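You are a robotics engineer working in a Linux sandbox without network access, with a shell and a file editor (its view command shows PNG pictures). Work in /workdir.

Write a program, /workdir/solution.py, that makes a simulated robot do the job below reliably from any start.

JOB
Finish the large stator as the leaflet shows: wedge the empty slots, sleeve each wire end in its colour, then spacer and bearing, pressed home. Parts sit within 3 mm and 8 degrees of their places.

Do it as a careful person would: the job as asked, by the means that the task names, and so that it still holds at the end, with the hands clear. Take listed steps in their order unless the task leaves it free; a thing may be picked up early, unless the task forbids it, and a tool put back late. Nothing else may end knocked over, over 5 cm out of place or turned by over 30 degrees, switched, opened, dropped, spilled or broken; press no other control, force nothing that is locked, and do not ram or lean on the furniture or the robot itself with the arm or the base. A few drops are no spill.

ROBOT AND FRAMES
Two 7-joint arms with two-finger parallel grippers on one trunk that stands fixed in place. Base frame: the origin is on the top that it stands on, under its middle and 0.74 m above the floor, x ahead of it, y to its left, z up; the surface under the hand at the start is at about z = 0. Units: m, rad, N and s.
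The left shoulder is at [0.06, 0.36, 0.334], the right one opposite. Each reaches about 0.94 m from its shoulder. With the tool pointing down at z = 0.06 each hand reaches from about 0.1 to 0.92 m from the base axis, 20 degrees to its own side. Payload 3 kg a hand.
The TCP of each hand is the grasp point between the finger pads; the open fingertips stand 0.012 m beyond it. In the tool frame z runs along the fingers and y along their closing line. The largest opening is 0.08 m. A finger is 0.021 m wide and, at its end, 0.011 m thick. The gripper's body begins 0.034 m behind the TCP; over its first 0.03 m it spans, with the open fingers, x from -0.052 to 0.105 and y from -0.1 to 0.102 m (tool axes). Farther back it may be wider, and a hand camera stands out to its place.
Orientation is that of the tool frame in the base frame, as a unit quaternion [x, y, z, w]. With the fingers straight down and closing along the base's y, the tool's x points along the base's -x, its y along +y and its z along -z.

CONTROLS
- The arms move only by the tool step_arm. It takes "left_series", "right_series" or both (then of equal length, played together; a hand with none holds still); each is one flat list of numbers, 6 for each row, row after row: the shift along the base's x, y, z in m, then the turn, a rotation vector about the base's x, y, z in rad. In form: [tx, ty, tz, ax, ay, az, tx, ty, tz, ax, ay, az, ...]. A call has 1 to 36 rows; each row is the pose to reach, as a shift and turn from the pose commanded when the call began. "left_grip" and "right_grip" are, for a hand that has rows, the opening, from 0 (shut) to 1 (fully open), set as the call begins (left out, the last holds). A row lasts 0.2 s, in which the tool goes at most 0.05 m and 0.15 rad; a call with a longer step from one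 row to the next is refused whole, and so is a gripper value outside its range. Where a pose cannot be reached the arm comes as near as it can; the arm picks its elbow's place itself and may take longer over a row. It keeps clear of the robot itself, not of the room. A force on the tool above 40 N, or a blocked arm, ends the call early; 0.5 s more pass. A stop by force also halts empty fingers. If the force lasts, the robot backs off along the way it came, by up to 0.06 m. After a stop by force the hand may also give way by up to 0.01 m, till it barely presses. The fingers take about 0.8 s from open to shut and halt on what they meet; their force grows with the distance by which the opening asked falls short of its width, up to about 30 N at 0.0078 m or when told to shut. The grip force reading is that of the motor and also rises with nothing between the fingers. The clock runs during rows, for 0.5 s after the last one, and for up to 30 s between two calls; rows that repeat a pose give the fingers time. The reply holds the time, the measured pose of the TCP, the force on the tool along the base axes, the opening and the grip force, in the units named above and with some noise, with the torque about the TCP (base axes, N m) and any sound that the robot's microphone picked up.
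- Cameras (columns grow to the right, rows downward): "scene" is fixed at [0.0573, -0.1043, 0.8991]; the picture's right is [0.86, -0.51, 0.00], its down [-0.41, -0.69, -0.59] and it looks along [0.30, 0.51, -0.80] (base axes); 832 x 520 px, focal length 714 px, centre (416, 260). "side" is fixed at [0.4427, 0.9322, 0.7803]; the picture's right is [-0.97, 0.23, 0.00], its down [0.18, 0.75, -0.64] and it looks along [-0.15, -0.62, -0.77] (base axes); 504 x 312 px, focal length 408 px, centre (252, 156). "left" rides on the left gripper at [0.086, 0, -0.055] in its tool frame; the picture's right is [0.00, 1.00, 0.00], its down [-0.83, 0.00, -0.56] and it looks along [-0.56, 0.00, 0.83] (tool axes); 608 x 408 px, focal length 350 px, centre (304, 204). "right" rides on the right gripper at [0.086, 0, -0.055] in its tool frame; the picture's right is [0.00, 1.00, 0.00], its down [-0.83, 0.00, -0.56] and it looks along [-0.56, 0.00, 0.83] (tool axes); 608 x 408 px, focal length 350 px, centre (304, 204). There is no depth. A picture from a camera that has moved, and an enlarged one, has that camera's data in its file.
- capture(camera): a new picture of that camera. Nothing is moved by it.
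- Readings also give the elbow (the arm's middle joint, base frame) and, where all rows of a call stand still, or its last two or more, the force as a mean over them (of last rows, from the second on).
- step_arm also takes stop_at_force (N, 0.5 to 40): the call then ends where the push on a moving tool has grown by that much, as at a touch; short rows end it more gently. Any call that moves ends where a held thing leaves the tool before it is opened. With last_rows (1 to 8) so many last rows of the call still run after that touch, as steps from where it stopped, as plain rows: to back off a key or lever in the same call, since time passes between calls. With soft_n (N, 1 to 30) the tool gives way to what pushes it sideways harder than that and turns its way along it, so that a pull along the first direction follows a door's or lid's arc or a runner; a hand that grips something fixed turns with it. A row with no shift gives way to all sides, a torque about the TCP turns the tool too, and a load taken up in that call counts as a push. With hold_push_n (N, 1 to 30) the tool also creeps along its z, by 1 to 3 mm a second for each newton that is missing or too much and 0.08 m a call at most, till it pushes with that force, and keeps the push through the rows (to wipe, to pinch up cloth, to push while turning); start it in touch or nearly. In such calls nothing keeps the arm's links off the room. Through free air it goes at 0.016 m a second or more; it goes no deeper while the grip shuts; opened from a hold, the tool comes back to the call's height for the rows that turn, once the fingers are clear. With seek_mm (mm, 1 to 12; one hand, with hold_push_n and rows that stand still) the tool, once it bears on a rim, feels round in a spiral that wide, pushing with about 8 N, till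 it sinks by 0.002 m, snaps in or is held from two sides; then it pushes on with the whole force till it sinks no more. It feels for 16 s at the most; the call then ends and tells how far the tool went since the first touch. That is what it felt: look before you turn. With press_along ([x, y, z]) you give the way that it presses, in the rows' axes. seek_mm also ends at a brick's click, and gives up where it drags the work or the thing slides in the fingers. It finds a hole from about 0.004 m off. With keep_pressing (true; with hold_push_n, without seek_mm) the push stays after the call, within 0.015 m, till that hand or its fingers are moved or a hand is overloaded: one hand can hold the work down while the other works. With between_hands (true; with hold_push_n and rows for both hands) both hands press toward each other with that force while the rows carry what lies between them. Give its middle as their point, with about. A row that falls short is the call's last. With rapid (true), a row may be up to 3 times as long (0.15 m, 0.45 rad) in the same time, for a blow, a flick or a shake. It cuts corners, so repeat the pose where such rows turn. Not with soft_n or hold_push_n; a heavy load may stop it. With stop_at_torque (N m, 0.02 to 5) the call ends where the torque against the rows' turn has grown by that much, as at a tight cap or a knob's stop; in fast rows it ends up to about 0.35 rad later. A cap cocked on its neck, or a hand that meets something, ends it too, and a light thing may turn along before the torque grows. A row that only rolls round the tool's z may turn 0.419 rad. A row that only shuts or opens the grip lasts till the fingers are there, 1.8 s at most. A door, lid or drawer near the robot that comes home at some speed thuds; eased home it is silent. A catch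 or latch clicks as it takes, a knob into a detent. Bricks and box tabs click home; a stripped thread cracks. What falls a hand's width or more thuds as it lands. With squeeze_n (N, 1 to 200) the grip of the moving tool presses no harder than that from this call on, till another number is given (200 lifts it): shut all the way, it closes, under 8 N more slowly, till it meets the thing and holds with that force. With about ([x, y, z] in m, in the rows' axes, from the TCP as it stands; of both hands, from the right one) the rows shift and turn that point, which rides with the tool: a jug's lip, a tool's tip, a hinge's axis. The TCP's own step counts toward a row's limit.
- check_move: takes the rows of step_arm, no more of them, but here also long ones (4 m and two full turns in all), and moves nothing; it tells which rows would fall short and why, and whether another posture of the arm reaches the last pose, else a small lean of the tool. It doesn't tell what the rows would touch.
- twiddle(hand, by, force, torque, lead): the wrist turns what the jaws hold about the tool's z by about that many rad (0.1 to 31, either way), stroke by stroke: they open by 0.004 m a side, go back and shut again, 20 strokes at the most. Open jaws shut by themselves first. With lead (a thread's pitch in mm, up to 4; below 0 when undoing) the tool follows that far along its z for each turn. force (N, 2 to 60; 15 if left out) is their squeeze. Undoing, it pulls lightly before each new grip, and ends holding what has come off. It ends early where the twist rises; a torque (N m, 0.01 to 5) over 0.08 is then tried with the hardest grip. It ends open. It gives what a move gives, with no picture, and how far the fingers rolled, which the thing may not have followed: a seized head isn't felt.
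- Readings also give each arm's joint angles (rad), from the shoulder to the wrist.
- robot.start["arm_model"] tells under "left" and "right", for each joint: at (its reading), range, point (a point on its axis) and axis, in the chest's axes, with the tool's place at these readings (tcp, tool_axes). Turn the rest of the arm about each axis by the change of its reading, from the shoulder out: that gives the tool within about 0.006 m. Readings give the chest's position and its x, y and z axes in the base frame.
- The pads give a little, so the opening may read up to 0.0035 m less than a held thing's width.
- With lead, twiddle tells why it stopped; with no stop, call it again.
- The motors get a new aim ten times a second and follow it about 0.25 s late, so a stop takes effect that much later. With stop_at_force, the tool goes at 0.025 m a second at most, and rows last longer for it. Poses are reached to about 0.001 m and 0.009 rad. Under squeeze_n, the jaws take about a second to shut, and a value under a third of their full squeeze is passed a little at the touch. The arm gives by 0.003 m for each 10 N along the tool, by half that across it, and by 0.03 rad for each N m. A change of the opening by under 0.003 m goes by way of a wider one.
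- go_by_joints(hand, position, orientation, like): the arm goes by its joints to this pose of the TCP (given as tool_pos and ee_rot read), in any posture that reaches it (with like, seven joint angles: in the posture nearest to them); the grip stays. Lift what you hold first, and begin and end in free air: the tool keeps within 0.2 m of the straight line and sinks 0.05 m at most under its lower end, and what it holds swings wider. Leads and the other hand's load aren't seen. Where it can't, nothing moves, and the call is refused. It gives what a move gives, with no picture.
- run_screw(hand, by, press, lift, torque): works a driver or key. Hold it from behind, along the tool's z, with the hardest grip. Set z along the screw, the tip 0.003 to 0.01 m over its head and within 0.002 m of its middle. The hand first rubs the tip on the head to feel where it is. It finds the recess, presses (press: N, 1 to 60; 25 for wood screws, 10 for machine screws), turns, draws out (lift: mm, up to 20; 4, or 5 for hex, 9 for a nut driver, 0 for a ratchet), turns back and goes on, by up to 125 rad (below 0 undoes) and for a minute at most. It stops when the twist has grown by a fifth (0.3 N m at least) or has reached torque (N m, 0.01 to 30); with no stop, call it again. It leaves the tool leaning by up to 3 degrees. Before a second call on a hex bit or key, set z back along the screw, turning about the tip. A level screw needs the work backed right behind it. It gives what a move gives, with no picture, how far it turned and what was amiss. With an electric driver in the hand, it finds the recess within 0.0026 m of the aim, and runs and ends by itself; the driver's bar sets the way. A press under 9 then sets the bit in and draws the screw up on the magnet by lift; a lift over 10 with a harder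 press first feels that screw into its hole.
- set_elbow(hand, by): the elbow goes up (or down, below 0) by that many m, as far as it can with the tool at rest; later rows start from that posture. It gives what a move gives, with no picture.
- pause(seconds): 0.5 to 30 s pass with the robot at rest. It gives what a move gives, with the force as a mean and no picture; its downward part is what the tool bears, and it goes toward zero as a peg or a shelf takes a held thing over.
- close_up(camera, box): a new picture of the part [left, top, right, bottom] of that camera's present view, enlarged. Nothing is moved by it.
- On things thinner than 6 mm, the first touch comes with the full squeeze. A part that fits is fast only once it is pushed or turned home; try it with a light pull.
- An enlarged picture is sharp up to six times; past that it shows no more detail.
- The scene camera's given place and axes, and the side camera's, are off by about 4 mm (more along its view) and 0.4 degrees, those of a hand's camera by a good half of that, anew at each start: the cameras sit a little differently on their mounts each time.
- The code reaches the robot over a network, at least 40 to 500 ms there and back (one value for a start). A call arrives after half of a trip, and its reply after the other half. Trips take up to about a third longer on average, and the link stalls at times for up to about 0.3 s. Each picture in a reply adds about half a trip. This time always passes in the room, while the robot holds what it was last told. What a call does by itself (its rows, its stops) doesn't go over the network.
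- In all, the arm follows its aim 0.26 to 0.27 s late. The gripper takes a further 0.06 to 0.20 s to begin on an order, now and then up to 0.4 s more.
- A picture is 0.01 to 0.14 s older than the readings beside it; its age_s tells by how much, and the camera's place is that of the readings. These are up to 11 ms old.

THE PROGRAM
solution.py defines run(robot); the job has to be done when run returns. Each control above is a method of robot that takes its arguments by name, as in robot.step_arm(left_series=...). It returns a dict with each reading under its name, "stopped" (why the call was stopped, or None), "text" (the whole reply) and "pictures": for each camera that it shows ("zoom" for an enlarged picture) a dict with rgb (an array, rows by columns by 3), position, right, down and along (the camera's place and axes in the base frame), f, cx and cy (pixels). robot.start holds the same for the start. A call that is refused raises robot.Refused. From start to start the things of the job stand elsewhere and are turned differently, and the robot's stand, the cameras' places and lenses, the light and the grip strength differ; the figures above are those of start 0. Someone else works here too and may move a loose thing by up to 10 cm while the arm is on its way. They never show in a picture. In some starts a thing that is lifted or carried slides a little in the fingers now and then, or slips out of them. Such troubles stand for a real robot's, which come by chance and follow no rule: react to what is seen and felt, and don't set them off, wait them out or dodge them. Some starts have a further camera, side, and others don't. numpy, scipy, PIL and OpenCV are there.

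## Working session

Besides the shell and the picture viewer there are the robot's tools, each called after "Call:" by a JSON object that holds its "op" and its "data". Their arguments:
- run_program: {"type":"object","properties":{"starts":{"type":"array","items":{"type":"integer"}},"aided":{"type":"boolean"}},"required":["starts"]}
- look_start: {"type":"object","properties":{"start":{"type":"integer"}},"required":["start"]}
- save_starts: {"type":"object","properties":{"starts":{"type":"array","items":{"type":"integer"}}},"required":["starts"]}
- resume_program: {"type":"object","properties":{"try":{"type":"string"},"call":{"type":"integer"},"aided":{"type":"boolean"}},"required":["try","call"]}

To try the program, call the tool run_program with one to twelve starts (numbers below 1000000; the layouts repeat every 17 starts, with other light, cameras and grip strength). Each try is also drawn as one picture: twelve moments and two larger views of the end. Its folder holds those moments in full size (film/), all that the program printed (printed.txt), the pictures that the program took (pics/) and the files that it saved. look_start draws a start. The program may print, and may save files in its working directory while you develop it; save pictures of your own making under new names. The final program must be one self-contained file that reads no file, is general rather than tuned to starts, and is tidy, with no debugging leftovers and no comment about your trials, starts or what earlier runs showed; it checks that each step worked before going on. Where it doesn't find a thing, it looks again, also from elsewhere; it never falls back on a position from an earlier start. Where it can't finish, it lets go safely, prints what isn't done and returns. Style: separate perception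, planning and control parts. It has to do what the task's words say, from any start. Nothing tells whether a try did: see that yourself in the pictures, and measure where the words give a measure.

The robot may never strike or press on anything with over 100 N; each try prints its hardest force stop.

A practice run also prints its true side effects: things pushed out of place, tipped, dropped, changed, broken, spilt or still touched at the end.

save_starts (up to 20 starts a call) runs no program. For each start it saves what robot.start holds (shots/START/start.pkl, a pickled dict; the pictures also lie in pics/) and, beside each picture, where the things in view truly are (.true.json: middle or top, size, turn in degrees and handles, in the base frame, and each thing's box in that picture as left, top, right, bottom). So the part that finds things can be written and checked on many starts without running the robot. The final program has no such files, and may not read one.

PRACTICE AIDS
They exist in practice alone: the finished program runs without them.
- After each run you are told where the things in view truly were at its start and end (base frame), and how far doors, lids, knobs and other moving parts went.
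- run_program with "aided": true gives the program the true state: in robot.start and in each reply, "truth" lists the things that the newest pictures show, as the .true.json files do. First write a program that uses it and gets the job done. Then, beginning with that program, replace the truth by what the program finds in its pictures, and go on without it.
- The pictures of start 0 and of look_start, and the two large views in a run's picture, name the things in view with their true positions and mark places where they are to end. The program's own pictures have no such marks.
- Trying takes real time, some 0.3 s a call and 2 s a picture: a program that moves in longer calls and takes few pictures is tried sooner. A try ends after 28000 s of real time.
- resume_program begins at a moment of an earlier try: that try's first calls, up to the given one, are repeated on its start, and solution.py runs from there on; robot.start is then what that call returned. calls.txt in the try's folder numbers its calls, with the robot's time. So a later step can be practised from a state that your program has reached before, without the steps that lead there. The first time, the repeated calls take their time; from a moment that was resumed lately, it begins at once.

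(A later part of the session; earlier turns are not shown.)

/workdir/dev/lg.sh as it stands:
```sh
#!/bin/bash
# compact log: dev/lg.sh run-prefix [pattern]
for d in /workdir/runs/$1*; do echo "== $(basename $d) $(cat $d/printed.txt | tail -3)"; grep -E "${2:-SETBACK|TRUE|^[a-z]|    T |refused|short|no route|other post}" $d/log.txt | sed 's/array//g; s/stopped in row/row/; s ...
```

```bash
cd /workdir; ls dev; cat dev/t_plan.py dev/layouts.py dev/t_gap2.py dev/t_held.py dev/ed.py; ls runs | tail -30; dev/lg.sh 026_start23 . | head -120
```

```text
b.sh
base.py
col.py
col2.py
ed.py
exp_common.py
geofit.py
geofit2.py
kin.py
layouts.py
lg.sh
lib.py
mont.py
ov.py
probe.py
rough.py
stitch.py
sv.py
t1.py
t_dbg.py
t_dbg2.py
t_gap.py
t_gap2.py
t_held.py
t_plan.py
t_probe.py
t_survey.py
vis0.py
exec(open('/workdir/dev/lib.py').read())
EXTRA={1:dict(st=(.36,.47),lf=(.598,.408,-88)),12:dict(st=(.36,.47),lf=(.5975,.49,-90))}
def scene_of(i):
    T=layout(i); sc=Scene()
    for t in T:
        c=t['centre']; n=t['name']; f=shift(c[0],c[1])
        if n=='large stator': sc.stator=f
        if n=='stator leaflet': sc.leaflet=f@turn(z=(t['yaw']+90)*DEG)@shift(-.0965)
        if n=='slot wedge': sc.parts.append(Part(WEDGE,'white',f@turn(z=t['yaw']*DEG)@shift(z=.034)))
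        if n.endswith(' sleeve'): sc.parts.append(Part(SLEEVE,n.split()[0],f@turn(z=t['yaw']*DEG)@shift(z=.046)))
        if n=='brass spacer': sc.parts.append(Part(SPACER,'brass',f@shift(z=.012)))
        if n=='shielded bearing': sc.parts.append(Part(BEARING,'steel',f@shift(z=.010)))
    for sh in(WEDGE,SLEEVE):
        P=[p for p in sc.parts if p.shape is sh]; m=np.mean([p.pose[:3,3] for p in P],0); sc.racks.append(pose([m[0],m[1],0],P[0].pose[:3,:3]))
    if i in EXTRA:
        sc.stator=shift(*EXTRA[i]['st']); l=EXTRA[i]['lf']; sc.leaflet=shift(*l[:2])@turn(z=(l[2]+90)*DEG)@shift(-.0965)
    return sc
def desc(s):
    R=s.low[:3,:3]; return '%4.0f/%3.0f'%(np.arctan2(-R[0,1],R[1,1])/DEG,-np.arcsin(R[2,0])/DEG)
if __name__=='__main__':
  for i in map(int,sys.argv[1:]):
    sc=scene_of(i); st=start(i); pl=Planner(st,sc); t=time.time()
    seats=[Seat(WEDGE,'white',a*DEG) for a in(180,0,90,270)]+[Seat(SLEEVE,c,a) for c,a in zip(SLEEVE_COLOURS,WIRE_ANGLES)]+[Seat(SPACER,'brass',0),Seat(BEARING,'steel',0)]
    q={'left':np.array([0,-.7,0,2.5,0,1.2,0]),'right':PARKED['right']}; act='left'; s=''
    for seat in seats:
        P=[p for p in sc.parts if p.colour==seat.colour]
        if not P: continue
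        tr=plan_transfers(pl,P,seat.pose(sc.stator,seat.shape.release),q,act); sc.filled.append(seat)
        if not tr: s+=' %s:NONE'%seat.colour; sc.parts.remove(P[0]); continue
        b=tr[0]
        if b.pick.hand!=act: s+=' park%d'%len(pl.route(act,q[act],PARKED[act],hand_boxes(.02)) or []); q[act]=PARKED[act]
        act=b.pick.hand; r1=pl.route(act,q[act],b.pick.posture,hand_boxes(b.width+.01)); sc.parts.remove(b.part); r2=pl.route(act,b.pick.posture,b.place.posture,hand_boxes(b.width,seat.shape.length+seat.shape.hold)); q[act]=b.place.posture
        s+=' %s:%s%s%s %.1f %s%s%s'%(seat.colour[:3],act[0].upper(),desc(b.pick).split('/')[1].strip(),'t' if b.width<.004 else '',b.cost,len(r1 or []),len(r2 or []),'s'*int(b.pick.high[2,3]<.17)+'S'*int(b.place.high[2,3]<.17))
    print(i,s,'%.0fs'%(time.time()-t))
import json,glob,pickle,numpy as np
def layout(i):
    T={}
    for f in glob.glob(f'/workdir/shots/{i}/pics/*.true.json'):
        for t in json.load(open(f))['things']:
            T[(t['name'],tuple(t['centre']))]=t
    return list(T.values())
def start(i): return pickle.load(open(f'/workdir/shots/{i}/start.pkl','rb'))
if __name__=='__main__':
    for i in range(17):
        L=layout(i); s=''
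        for n in('large stator','wedge rack','sleeve rack','brass spacer','shielded bearing','stator leaflet'):
            for t in L:
                if t['name']==n: s+='%s(%.3f,%.3f,%d) '%(n.split()[0][:4],*t['centre'][:2],t['yaw'])
        print(i,s,sum('slot wedge'==t['name'] for t in L),sum(t['name'].endswith(' sleeve') for t in L))
    import collections
    c=collections.defaultdict(list)
    for i in range(17):
        for t in layout(i): c[t['name']].append(t['centre']+t['size'])
    for k,v in c.items():
        v=np.array(v); print(k,len(v),v[:,:2].min(0),v[:,:2].max(0),v[0,2:])
exec(open('/workdir/dev/t_plan.py').read().split("if __name__")[0])
i=int(sys.argv[1]); col=sys.argv[2]; sc=scene_of(i); pl=Planner(start(i),sc)
part=[p for p in sc.parts if p.colour==col][0]; sh=part.shape
order=[WEDGE,SLEEVE,SPACER,BEARING]
sc.parts=[p for p in sc.parts if p is part or order.index(p.shape)>order.index(sh)]
sc.filled=[Seat(SLEEVE,c,a) for c,a in zip(SLEEVE_COLOURS,WIRE_ANGLES)]
ob=obstacles_of(sc,part.pose)
G=grid(np.arange(0,360,5),np.arange(-55,56,5),(-20,-10,0,10,20),(-6,0,6),(0,3))
def tool(y,t,r,x,z):
    R=turn(z=y*DEG)@turn(y=t*DEG)@turn(x=r*DEG)@DOWN
    C=carried(R,np.vstack([grid(*b.T) for b in hand_boxes(sh.width+6*MM)[7:]]))
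    return part.pose@turn(z=y*DEG)@shift(x*MM,0,-sh.length+(2+z)*MM-C[:,2].min())@turn(z=-y*DEG)@R
T=np.array([tool(*g) for g in G])
hr=pl.hand_room(T,hand_boxes(sh.width+6*MM),ob)
ok=np.flatnonzero(hr>.2); print(i,col,'hand ok',len(ok),'max',hr.max())
rng=np.random.default_rng(0)
if len(ok)>1500: ok=rng.choice(ok,1500,replace=False)
for hand in HANDS:
    ch=pl.chains[hand]; n=12; idx=np.repeat(ok,n)
    if not len(ok): break
    q=rng.uniform(ch.low,ch.high,(len(idx),7)); q[:,3]=2.6
    q,there=ch.inverse(T[idx],q,80); q=q[there]; idx=idx[there]
    if not len(q): print(hand,'no ik'); continue
    ar=pl.arm_room(hand,q,ob); sl=ch.slack(q).min(1); s=np.minimum(np.minimum(ar,hr[idx]),sl*10)-.003*abs(G[idx,2])-.01*abs(G[idx,3])-.01*G[idx,4]
    seen=set()
    for k in np.argsort(-s):
        key=(G[idx[k],0]//40,G[idx[k],1]//20,G[idx[k],2])
        if key in seen: continue
        seen.add(key); print(hand,G[idx[k]],'hand %.2f arm %.2f slack %.2f'%(hr[idx[k]],ar[k],sl[k]),q[k].round(2))
        if len(seen)>7: break
exec(open('/workdir/dev/lib.py').read())
Z=zooms('022_start0'); st=start(0)
mount=nudge(np.array([1.93,0.46,5.23,-0.74,-0.93,-1.7])*1e-3)
class R: start=st
arm=Arm(R,'left',Planner(st,Scene())); ims=[]
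def show(n,p,X): ims.append(draw(p,X,r=1.2))
W=[t for t in layout(0) if t['name']=='slot wedge']
for k in (8,12,16):
    p=Picture(raw(Z[k]),mount); t=min(W,key=lambda t:np.linalg.norm(p.project(np.array(t['centre']))-[304,204]))
    measure_part(p,Part(WEDGE,'white',shift(*t['centre'][:2],.034)@turn(z=t['yaw']*DEG)))
for k,sh,col,tilt,side in ((10,WEDGE,'white',-18,0),(18,WEDGE,'white',-6,90),(26,SLEEVE,'black',0,0),(44,SPACER,'brass',18,0),(48,BEARING,'steel',-12,0)):
    p=Picture(raw(Z[k]),mount); tool=arm.tool_in(p); tilt=-np.arcsin(tool[2,0])
    measure_held(p,tool,Part(sh,col,None),np.linalg.inv(turn(z=side*DEG)@grasp(sh,-tilt)))
mont(ims,'/tmp/a.png',4,.65)
def sub(f,a,b,n=1):
    f='/workdir/src/'+f if not f.startswith('/') else f
    s=open(f).read(); assert s.count(a)==n,(f,a,s.count(a)); open(f,'w').write(s.replace(a,b))
def between(f,a,b,new):
    f='/workdir/src/'+f if not f.startswith('/') else f
    s=open(f).read(); assert s.count(a)==1,(f,a,s.count(a)); i=s.index(a); j=s.index(b,i+len(a)) if b else len(s); open(f,'w').write(s[:i]+new+s[j:])
016_start5
017_start5
018_start0
018_start3
018_start5
019_start0
019_start3
019_start5
020_start0
020_start3
020_start5
021_start3
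022_start0
022_start3
022_start5
023_start7
024_start19
024_start21
024_start23
024_start25
024_start26
024_start5
025_start5
026_start19
026_start21
026_start22
026_start23
026_start25
026_start26
026_start27
== 026_start23 
stator score 0.72
calibrate [-2.12 -3.26 -0. 0. -0. 1.55 -2.69 0.64 -3.68 3.04 1.9 2.53] [0.78, 0.69, 0.78, 0.74]
wedge at 180 degrees left 2.98 tilt 12 t 40.7
 part white 0.73 1.0 [ 0.09 -0.96 -0. ] [-0.2 -0.14 -0.12]
 pick err [ 0.72 -0.47 0.01] None
 width 0.01 [ 0. -0.1 0.1]
 stator 0.62 [-0.23 0.16 -0.01] [ 0. -0. -0.02]
 held white (0.73, ([-0.14, 0.17, -0.05]), ([-0.1, 0.1, 0. ])) (0.83, ([-2.33, 0.11, 4.3 ]), ([-0. , -3.9, 0. ]))
 TRUE-est [ 0.7 -0. 0.6] tilt 1 est tilt 0.1
 hover err [0.3 0.13 0.72]
 entry err [-0.2 0.03 1.22] None [ 0.6 -0.9 0.3]
 down err [-0.3 -0.17 0.42] None [-0.2 -0.2 0.1]
wedge at 0 degrees left 2.62 tilt 30 t 90.8
 part white 0.87 1.0 [-0.06 -0.95 -0. ] [-0.14 -0.07 0.05]
 pick err [ 0.21 -0.35 -0.24] None
 width 0.0101 [-0.7 -0.9 1.2]
 stator 0.69 [ 0.12 -0.26 0.06] [ 0. -0. -0.04]
 held white (0.59, ([0.04, 0.22, 0.02]), ([-0.1, -0.3, 0. ])) (0.72, ([-3.13, 0.21, 5.76]), ([ 0. , -5.5, 0.1]))
 TRUE-est [ 0.2 -0.3 0. ] tilt 0 est tilt 0.4
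 hover err [0.72 1.75 0.24]
 entry err [0.32 0.15 0.44] None [-0.2 -0.1 0.4]
 down err [ 0.42 -0.15 0.14] None [ 0.6 -0.7 0.2]
wedge at 90 degrees right 2.91 tilt 0 t 135.8
calibrate [ 1.16 0.61 0. 0. 0. 0.77 -0.15 -1.95 -1.65 3.3 3.53 -3.09] [0.76, 0.69, 0.7, 0.71]
 part white 0.81 1.0 [ 1.06 -0.17 -0. ] [-0.27 -0.02 0.18]
 pick err [-0.24 0.13 -0.1 ] None
 width 0.01 [-0.7 -0.5 0.6]
 stator 0.62 [0.26 0.03 0.09] [ 0. -0. -0.]
 held white (0.63, ([-0.23, 0.27, -0.09]), ([-0.3, 0.1, 0.1])) (0.68, ([-5.37, 0.13, 3.18]), ([-0.1, 4.2, 0. ]))
 TRUE-est [-0.9 -0.8 -0.4] tilt 1 est tilt 0.2
 hover err [ 0.03 -0.09 -0.56]
 entry err [0.33 0.11 0.24] None [-0.3 -0.1 -0.1]
 down err [0.23 0.71 0.54] None [ 0.3 0.5 -0.2]
wedge at 270 degrees right 0.14 tilt 0 t 207.0
 part white 0.77 1.0 [1.28 0.08 0. ] [-0.26 0.02 0.21]
 pick err [0.2 0.44 0.5 ] None
 width 0.0102 [-0.7 0.2 0.2]
 stator 0.77 [-0.25 -0.29 0.02] [-0. 0. -0.04]
 held white (0.57, ([-0.09, -0.08, -0.05]), ([ 0.1, 0.3, -0.1])) (0.63, ([-2.91, 0.14, 4.03]), ([ 0.1, -2.1, -0. ]))
 TRUE-est [-0.6 0. -0.4] tilt 1 est tilt 0.0
 hover err [-0.39 -0.05 0.08]
 entry err [0.41 0.35 0.88] None [-1. -0.1 -0.4]
 down err [-0.49 0.35 0.08] None [ 0.4 -0.1 -0.6]
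black sleeve right 0.74 tilt 0 t 239.6
 part black 0.67 0.95 [ 0.36 -1.21 0. ] [ 0.89 -0.12 0. ]
 pick err [-0.41 0.36 -0. ] None
 width 0.0057 [-0.6 0.3 -0.5]
 stator 0.64 [0.2 0.13 0.04] [-0. 0. 0.04]
 held black (0.35, ([-0.32, 0.15, -0.1 ]), ([-0. , -1.7, -0. ])) (0.37, ([-5.63, 0.23, 2.45]), ([0.1, 3.9, 0. ]))
 TRUE-est [-0.7 -0.6 -0.4] tilt 0 est tilt 1.7
 hover err [ 0.28 -0.13 -0.31]
 entry err [-0.12 0.37 2.79] row 9 (right hand): the force on the tool changed [-1. 0.8 0.5]
 stator 0.65 [ 0.25 -0.24 -0.1 ] [-0. -0. -0.]
 held black (0.32, ([-0.02, 0.03, -0.01]), ([ 0., -0., 0.])) (0.35, ([-5.75, 0.23, 3.59]), ([0.2, 4.2, 0. ]))
 TRUE-est [-1.2 0.1 0.1] tilt 2 est tilt 0.3
 hover err [-0.2 0.22 0.79]
 entry err [ 0.7 -0.68 4.09] row 9 (right hand): the force on the tool changed [ 0.4 -0.3 0.3]
 stator 0.63 [-0.25 0.07 0.04] [-0. 0. -0.01]
 held black (0.35, ([ 0. , 0.03, -0. ]), ([0., 0., 0.])) (0.37, ([-5.73, 0.22, 3.6 ]), ([0.2, 4.2, 0. ]))
 TRUE-est [-1.1 -0.5 -0.6] tilt 2 est tilt 0.3
 hover err [-0.69 0.66 -0.55]
 entry err [-0.29 -0.04 -1.25] None [-0.7 0.2 0.8]
 down err [-0.99 0.26 0.05] None [ 0.4 -0.6 -0.2]
red sleeve right 0.14 tilt 0 t 290.0
 part red 0.7 1.0 [ 0.54 -1.23 0. ] [-0.17 -0.08 -0. ]
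 pick err [-0.21 -0.29 -0.7 ] None
 width 0.0054 [-0.3 -0.4 1.7]
 stator 0.65 [0.02 0.1 0.16] [ 0. -0. -0.]
 held red (0.37, ([-0.72, 0.14, -0.29]), ([-0.2, -0.6, 0. ])) (0.4, ([-5.13, 0.49, 1.68]), ([0.3, 4.5, 0. ]))
 TRUE-est [-0.8 0.2 -0.1] tilt 2 est tilt 0.4
 hover err [ 0.63 -0.24 0.27]
 entry err [-0.57 0.46 1.77] row 10 (right hand): the force on the tool change [-0.3 0.7 -1.8]
 stator 0.64 [ 0.01 0.06 -0.09] [-0. -0. 0.02]
 held red (0.35, ([-0.05, -0.04, -0.03]), ([-0.1, 0.1, -0. ])) (0.39, ([-5.78, -0.05, 3.03]), ([-0.2, 6. , -0. ]))
 TRUE-est [-1.2 0.1 -0.6] tilt 2 est tilt 0.1
 hover err [ 1.37 -0.54 -0.22]
 entry err [ 1.27 -0.14 3.98] row 8 (right hand): the force on the tool changed [-0.2 -0.5 0.7]
 stator 0.66 [ 0.14 -0.14 -0.03] [-0. -0. -0.02]
 held red (0.36, ([ 0.03, -0.01, -0. ]), ([0., 0., 0.])) (0.38, ([-5.14, 0.3 , 2.53]), ([0.4, 5.7, 0. ]))
 TRUE-est [-0.7 0.2 -0.1] tilt 2 est tilt 0.1
 hover err [-1.48 0.47 0.52]
 entry err [-1.08 -0.03 -0.08] None [-0.1 -0.4 -0.5]
 down err [-0.98 -0.03 0.22] None [0.5 0. 0.9]
yellow sleeve right 1.48 tilt 6 t 340.2
 part yellow 0.66 1.0 [ 1.23 -1.3 0. ] [ 0.1 -0.01 0. ]
 pick err [ 0.03 -0.49 0.38] None
 width 0.0057 [-0.5 0.4 0.8]
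 stator 0.74 [-0.46 0.05 -0.21] [-0. 0. 0.01]
 held yellow (0.5, ([-0.16, 0.15, -0.07]), ([ 0. , -0.1, 0. ])) (0.54, ([-4.43, 0.06, 2.81]), ([0. , 2.4, 0. ]))
 TRUE-est [-1.1 -0.3 0.6] tilt 1 est tilt 0.3
 hover err [-0.11 -0.56 -0.54]
 entry err [-0.31 0.44 -0.14] None [-0.5 0. -0.5]
 down err [-0.41 0.24 0.06] None [-2.9 3.2 0.8]
blue sleeve right 0.09 tilt 0 t 378.4
 part blue 0.69 1.0 [ 1.87 -2.62 0. ] [ 0.75 -0.46 -0. ]
 pick err [ 0.55 -0.76 -0.3 ] None
 width 0.0057 [-0.4 -0.5 0.3]
 stator 0.69 [0.04 0.26 0.03] [ 0. -0. 0.]
 held blue (0.41, ([-0.46, 0.19, -0.19]), ([ 0.2, -1.2, 0. ])) (0.44, ([-5.37, 0.2 , 2.79]), ([0.1, 2.5, 0. ]))
 TRUE-est [-1.2 -0.6 0.1] tilt 0 est tilt 1.3
 hover err [0.12 0.52 0.05]
 entry err [-0.08 0.62 1.95] row 9 (right hand): the force on the tool changed [-0.4 0. 0.5]
 stator 0.7 [ 0.41 -0.33 0.04] [ 0. -0. -0.01]
 held blue (0.38, ([-0.07, 0.1 , -0.02]), ([0.1, 0.1, 0. ])) (0.41, ([-3.31, 0.14, 2.02]), ([0. , 2.5, 0. ]))
 TRUE-est [-0.8 -0.6 0.6] tilt 2 est tilt 0.2
 hover err [ 0.72 -0.38 0.13]
 entry err [ 0.82 -0.58 4.13] row 6 (right hand): the force on the tool changed [-0.6 0.1 0.2]
 stator 0.69 [ 0.14 -0.05 0.03] [ 0. -0. -0.01]
 held blue (0.39, ([-0.01, 0. , -0. ]), ([ 0., -0., 0.])) (0.43, ([-5.61, -0.03, 3.2 ]), ([-0. , 4.8, -0. ]))
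 TRUE-est [-1.2 0. 0.4] tilt 1 est tilt 0.4
 hover err [-0.7 0.19 0.3 ]
 entry err [-0.5 -0.11 0.3 ] None [-0.3 1.6 0.4]
 down err [-1. -0.41 0. ] None [-0.3 0.2 0.4]
brass spacer right 1.02 tilt 6 t 427.2
 part brass 0.77 1.0 [ 0.75 -0.26 0. ] [0. 0. 0.]
 pick err [-0.05 0.06 -0.21] None
 width 0.0206 [ 0.6 -1.1 -0.1]
 stator 0.63 [-0.48 0.11 0.05] [0. 0. 0.01]
 held brass (0.59, ([ 0.14, 0.1 , -0.02]), ([-0. , 0.1, -0. ])) (0.61, ([ 1.26, 0.16, -0.81]), ([0. , 0.8, 0. ]))
```

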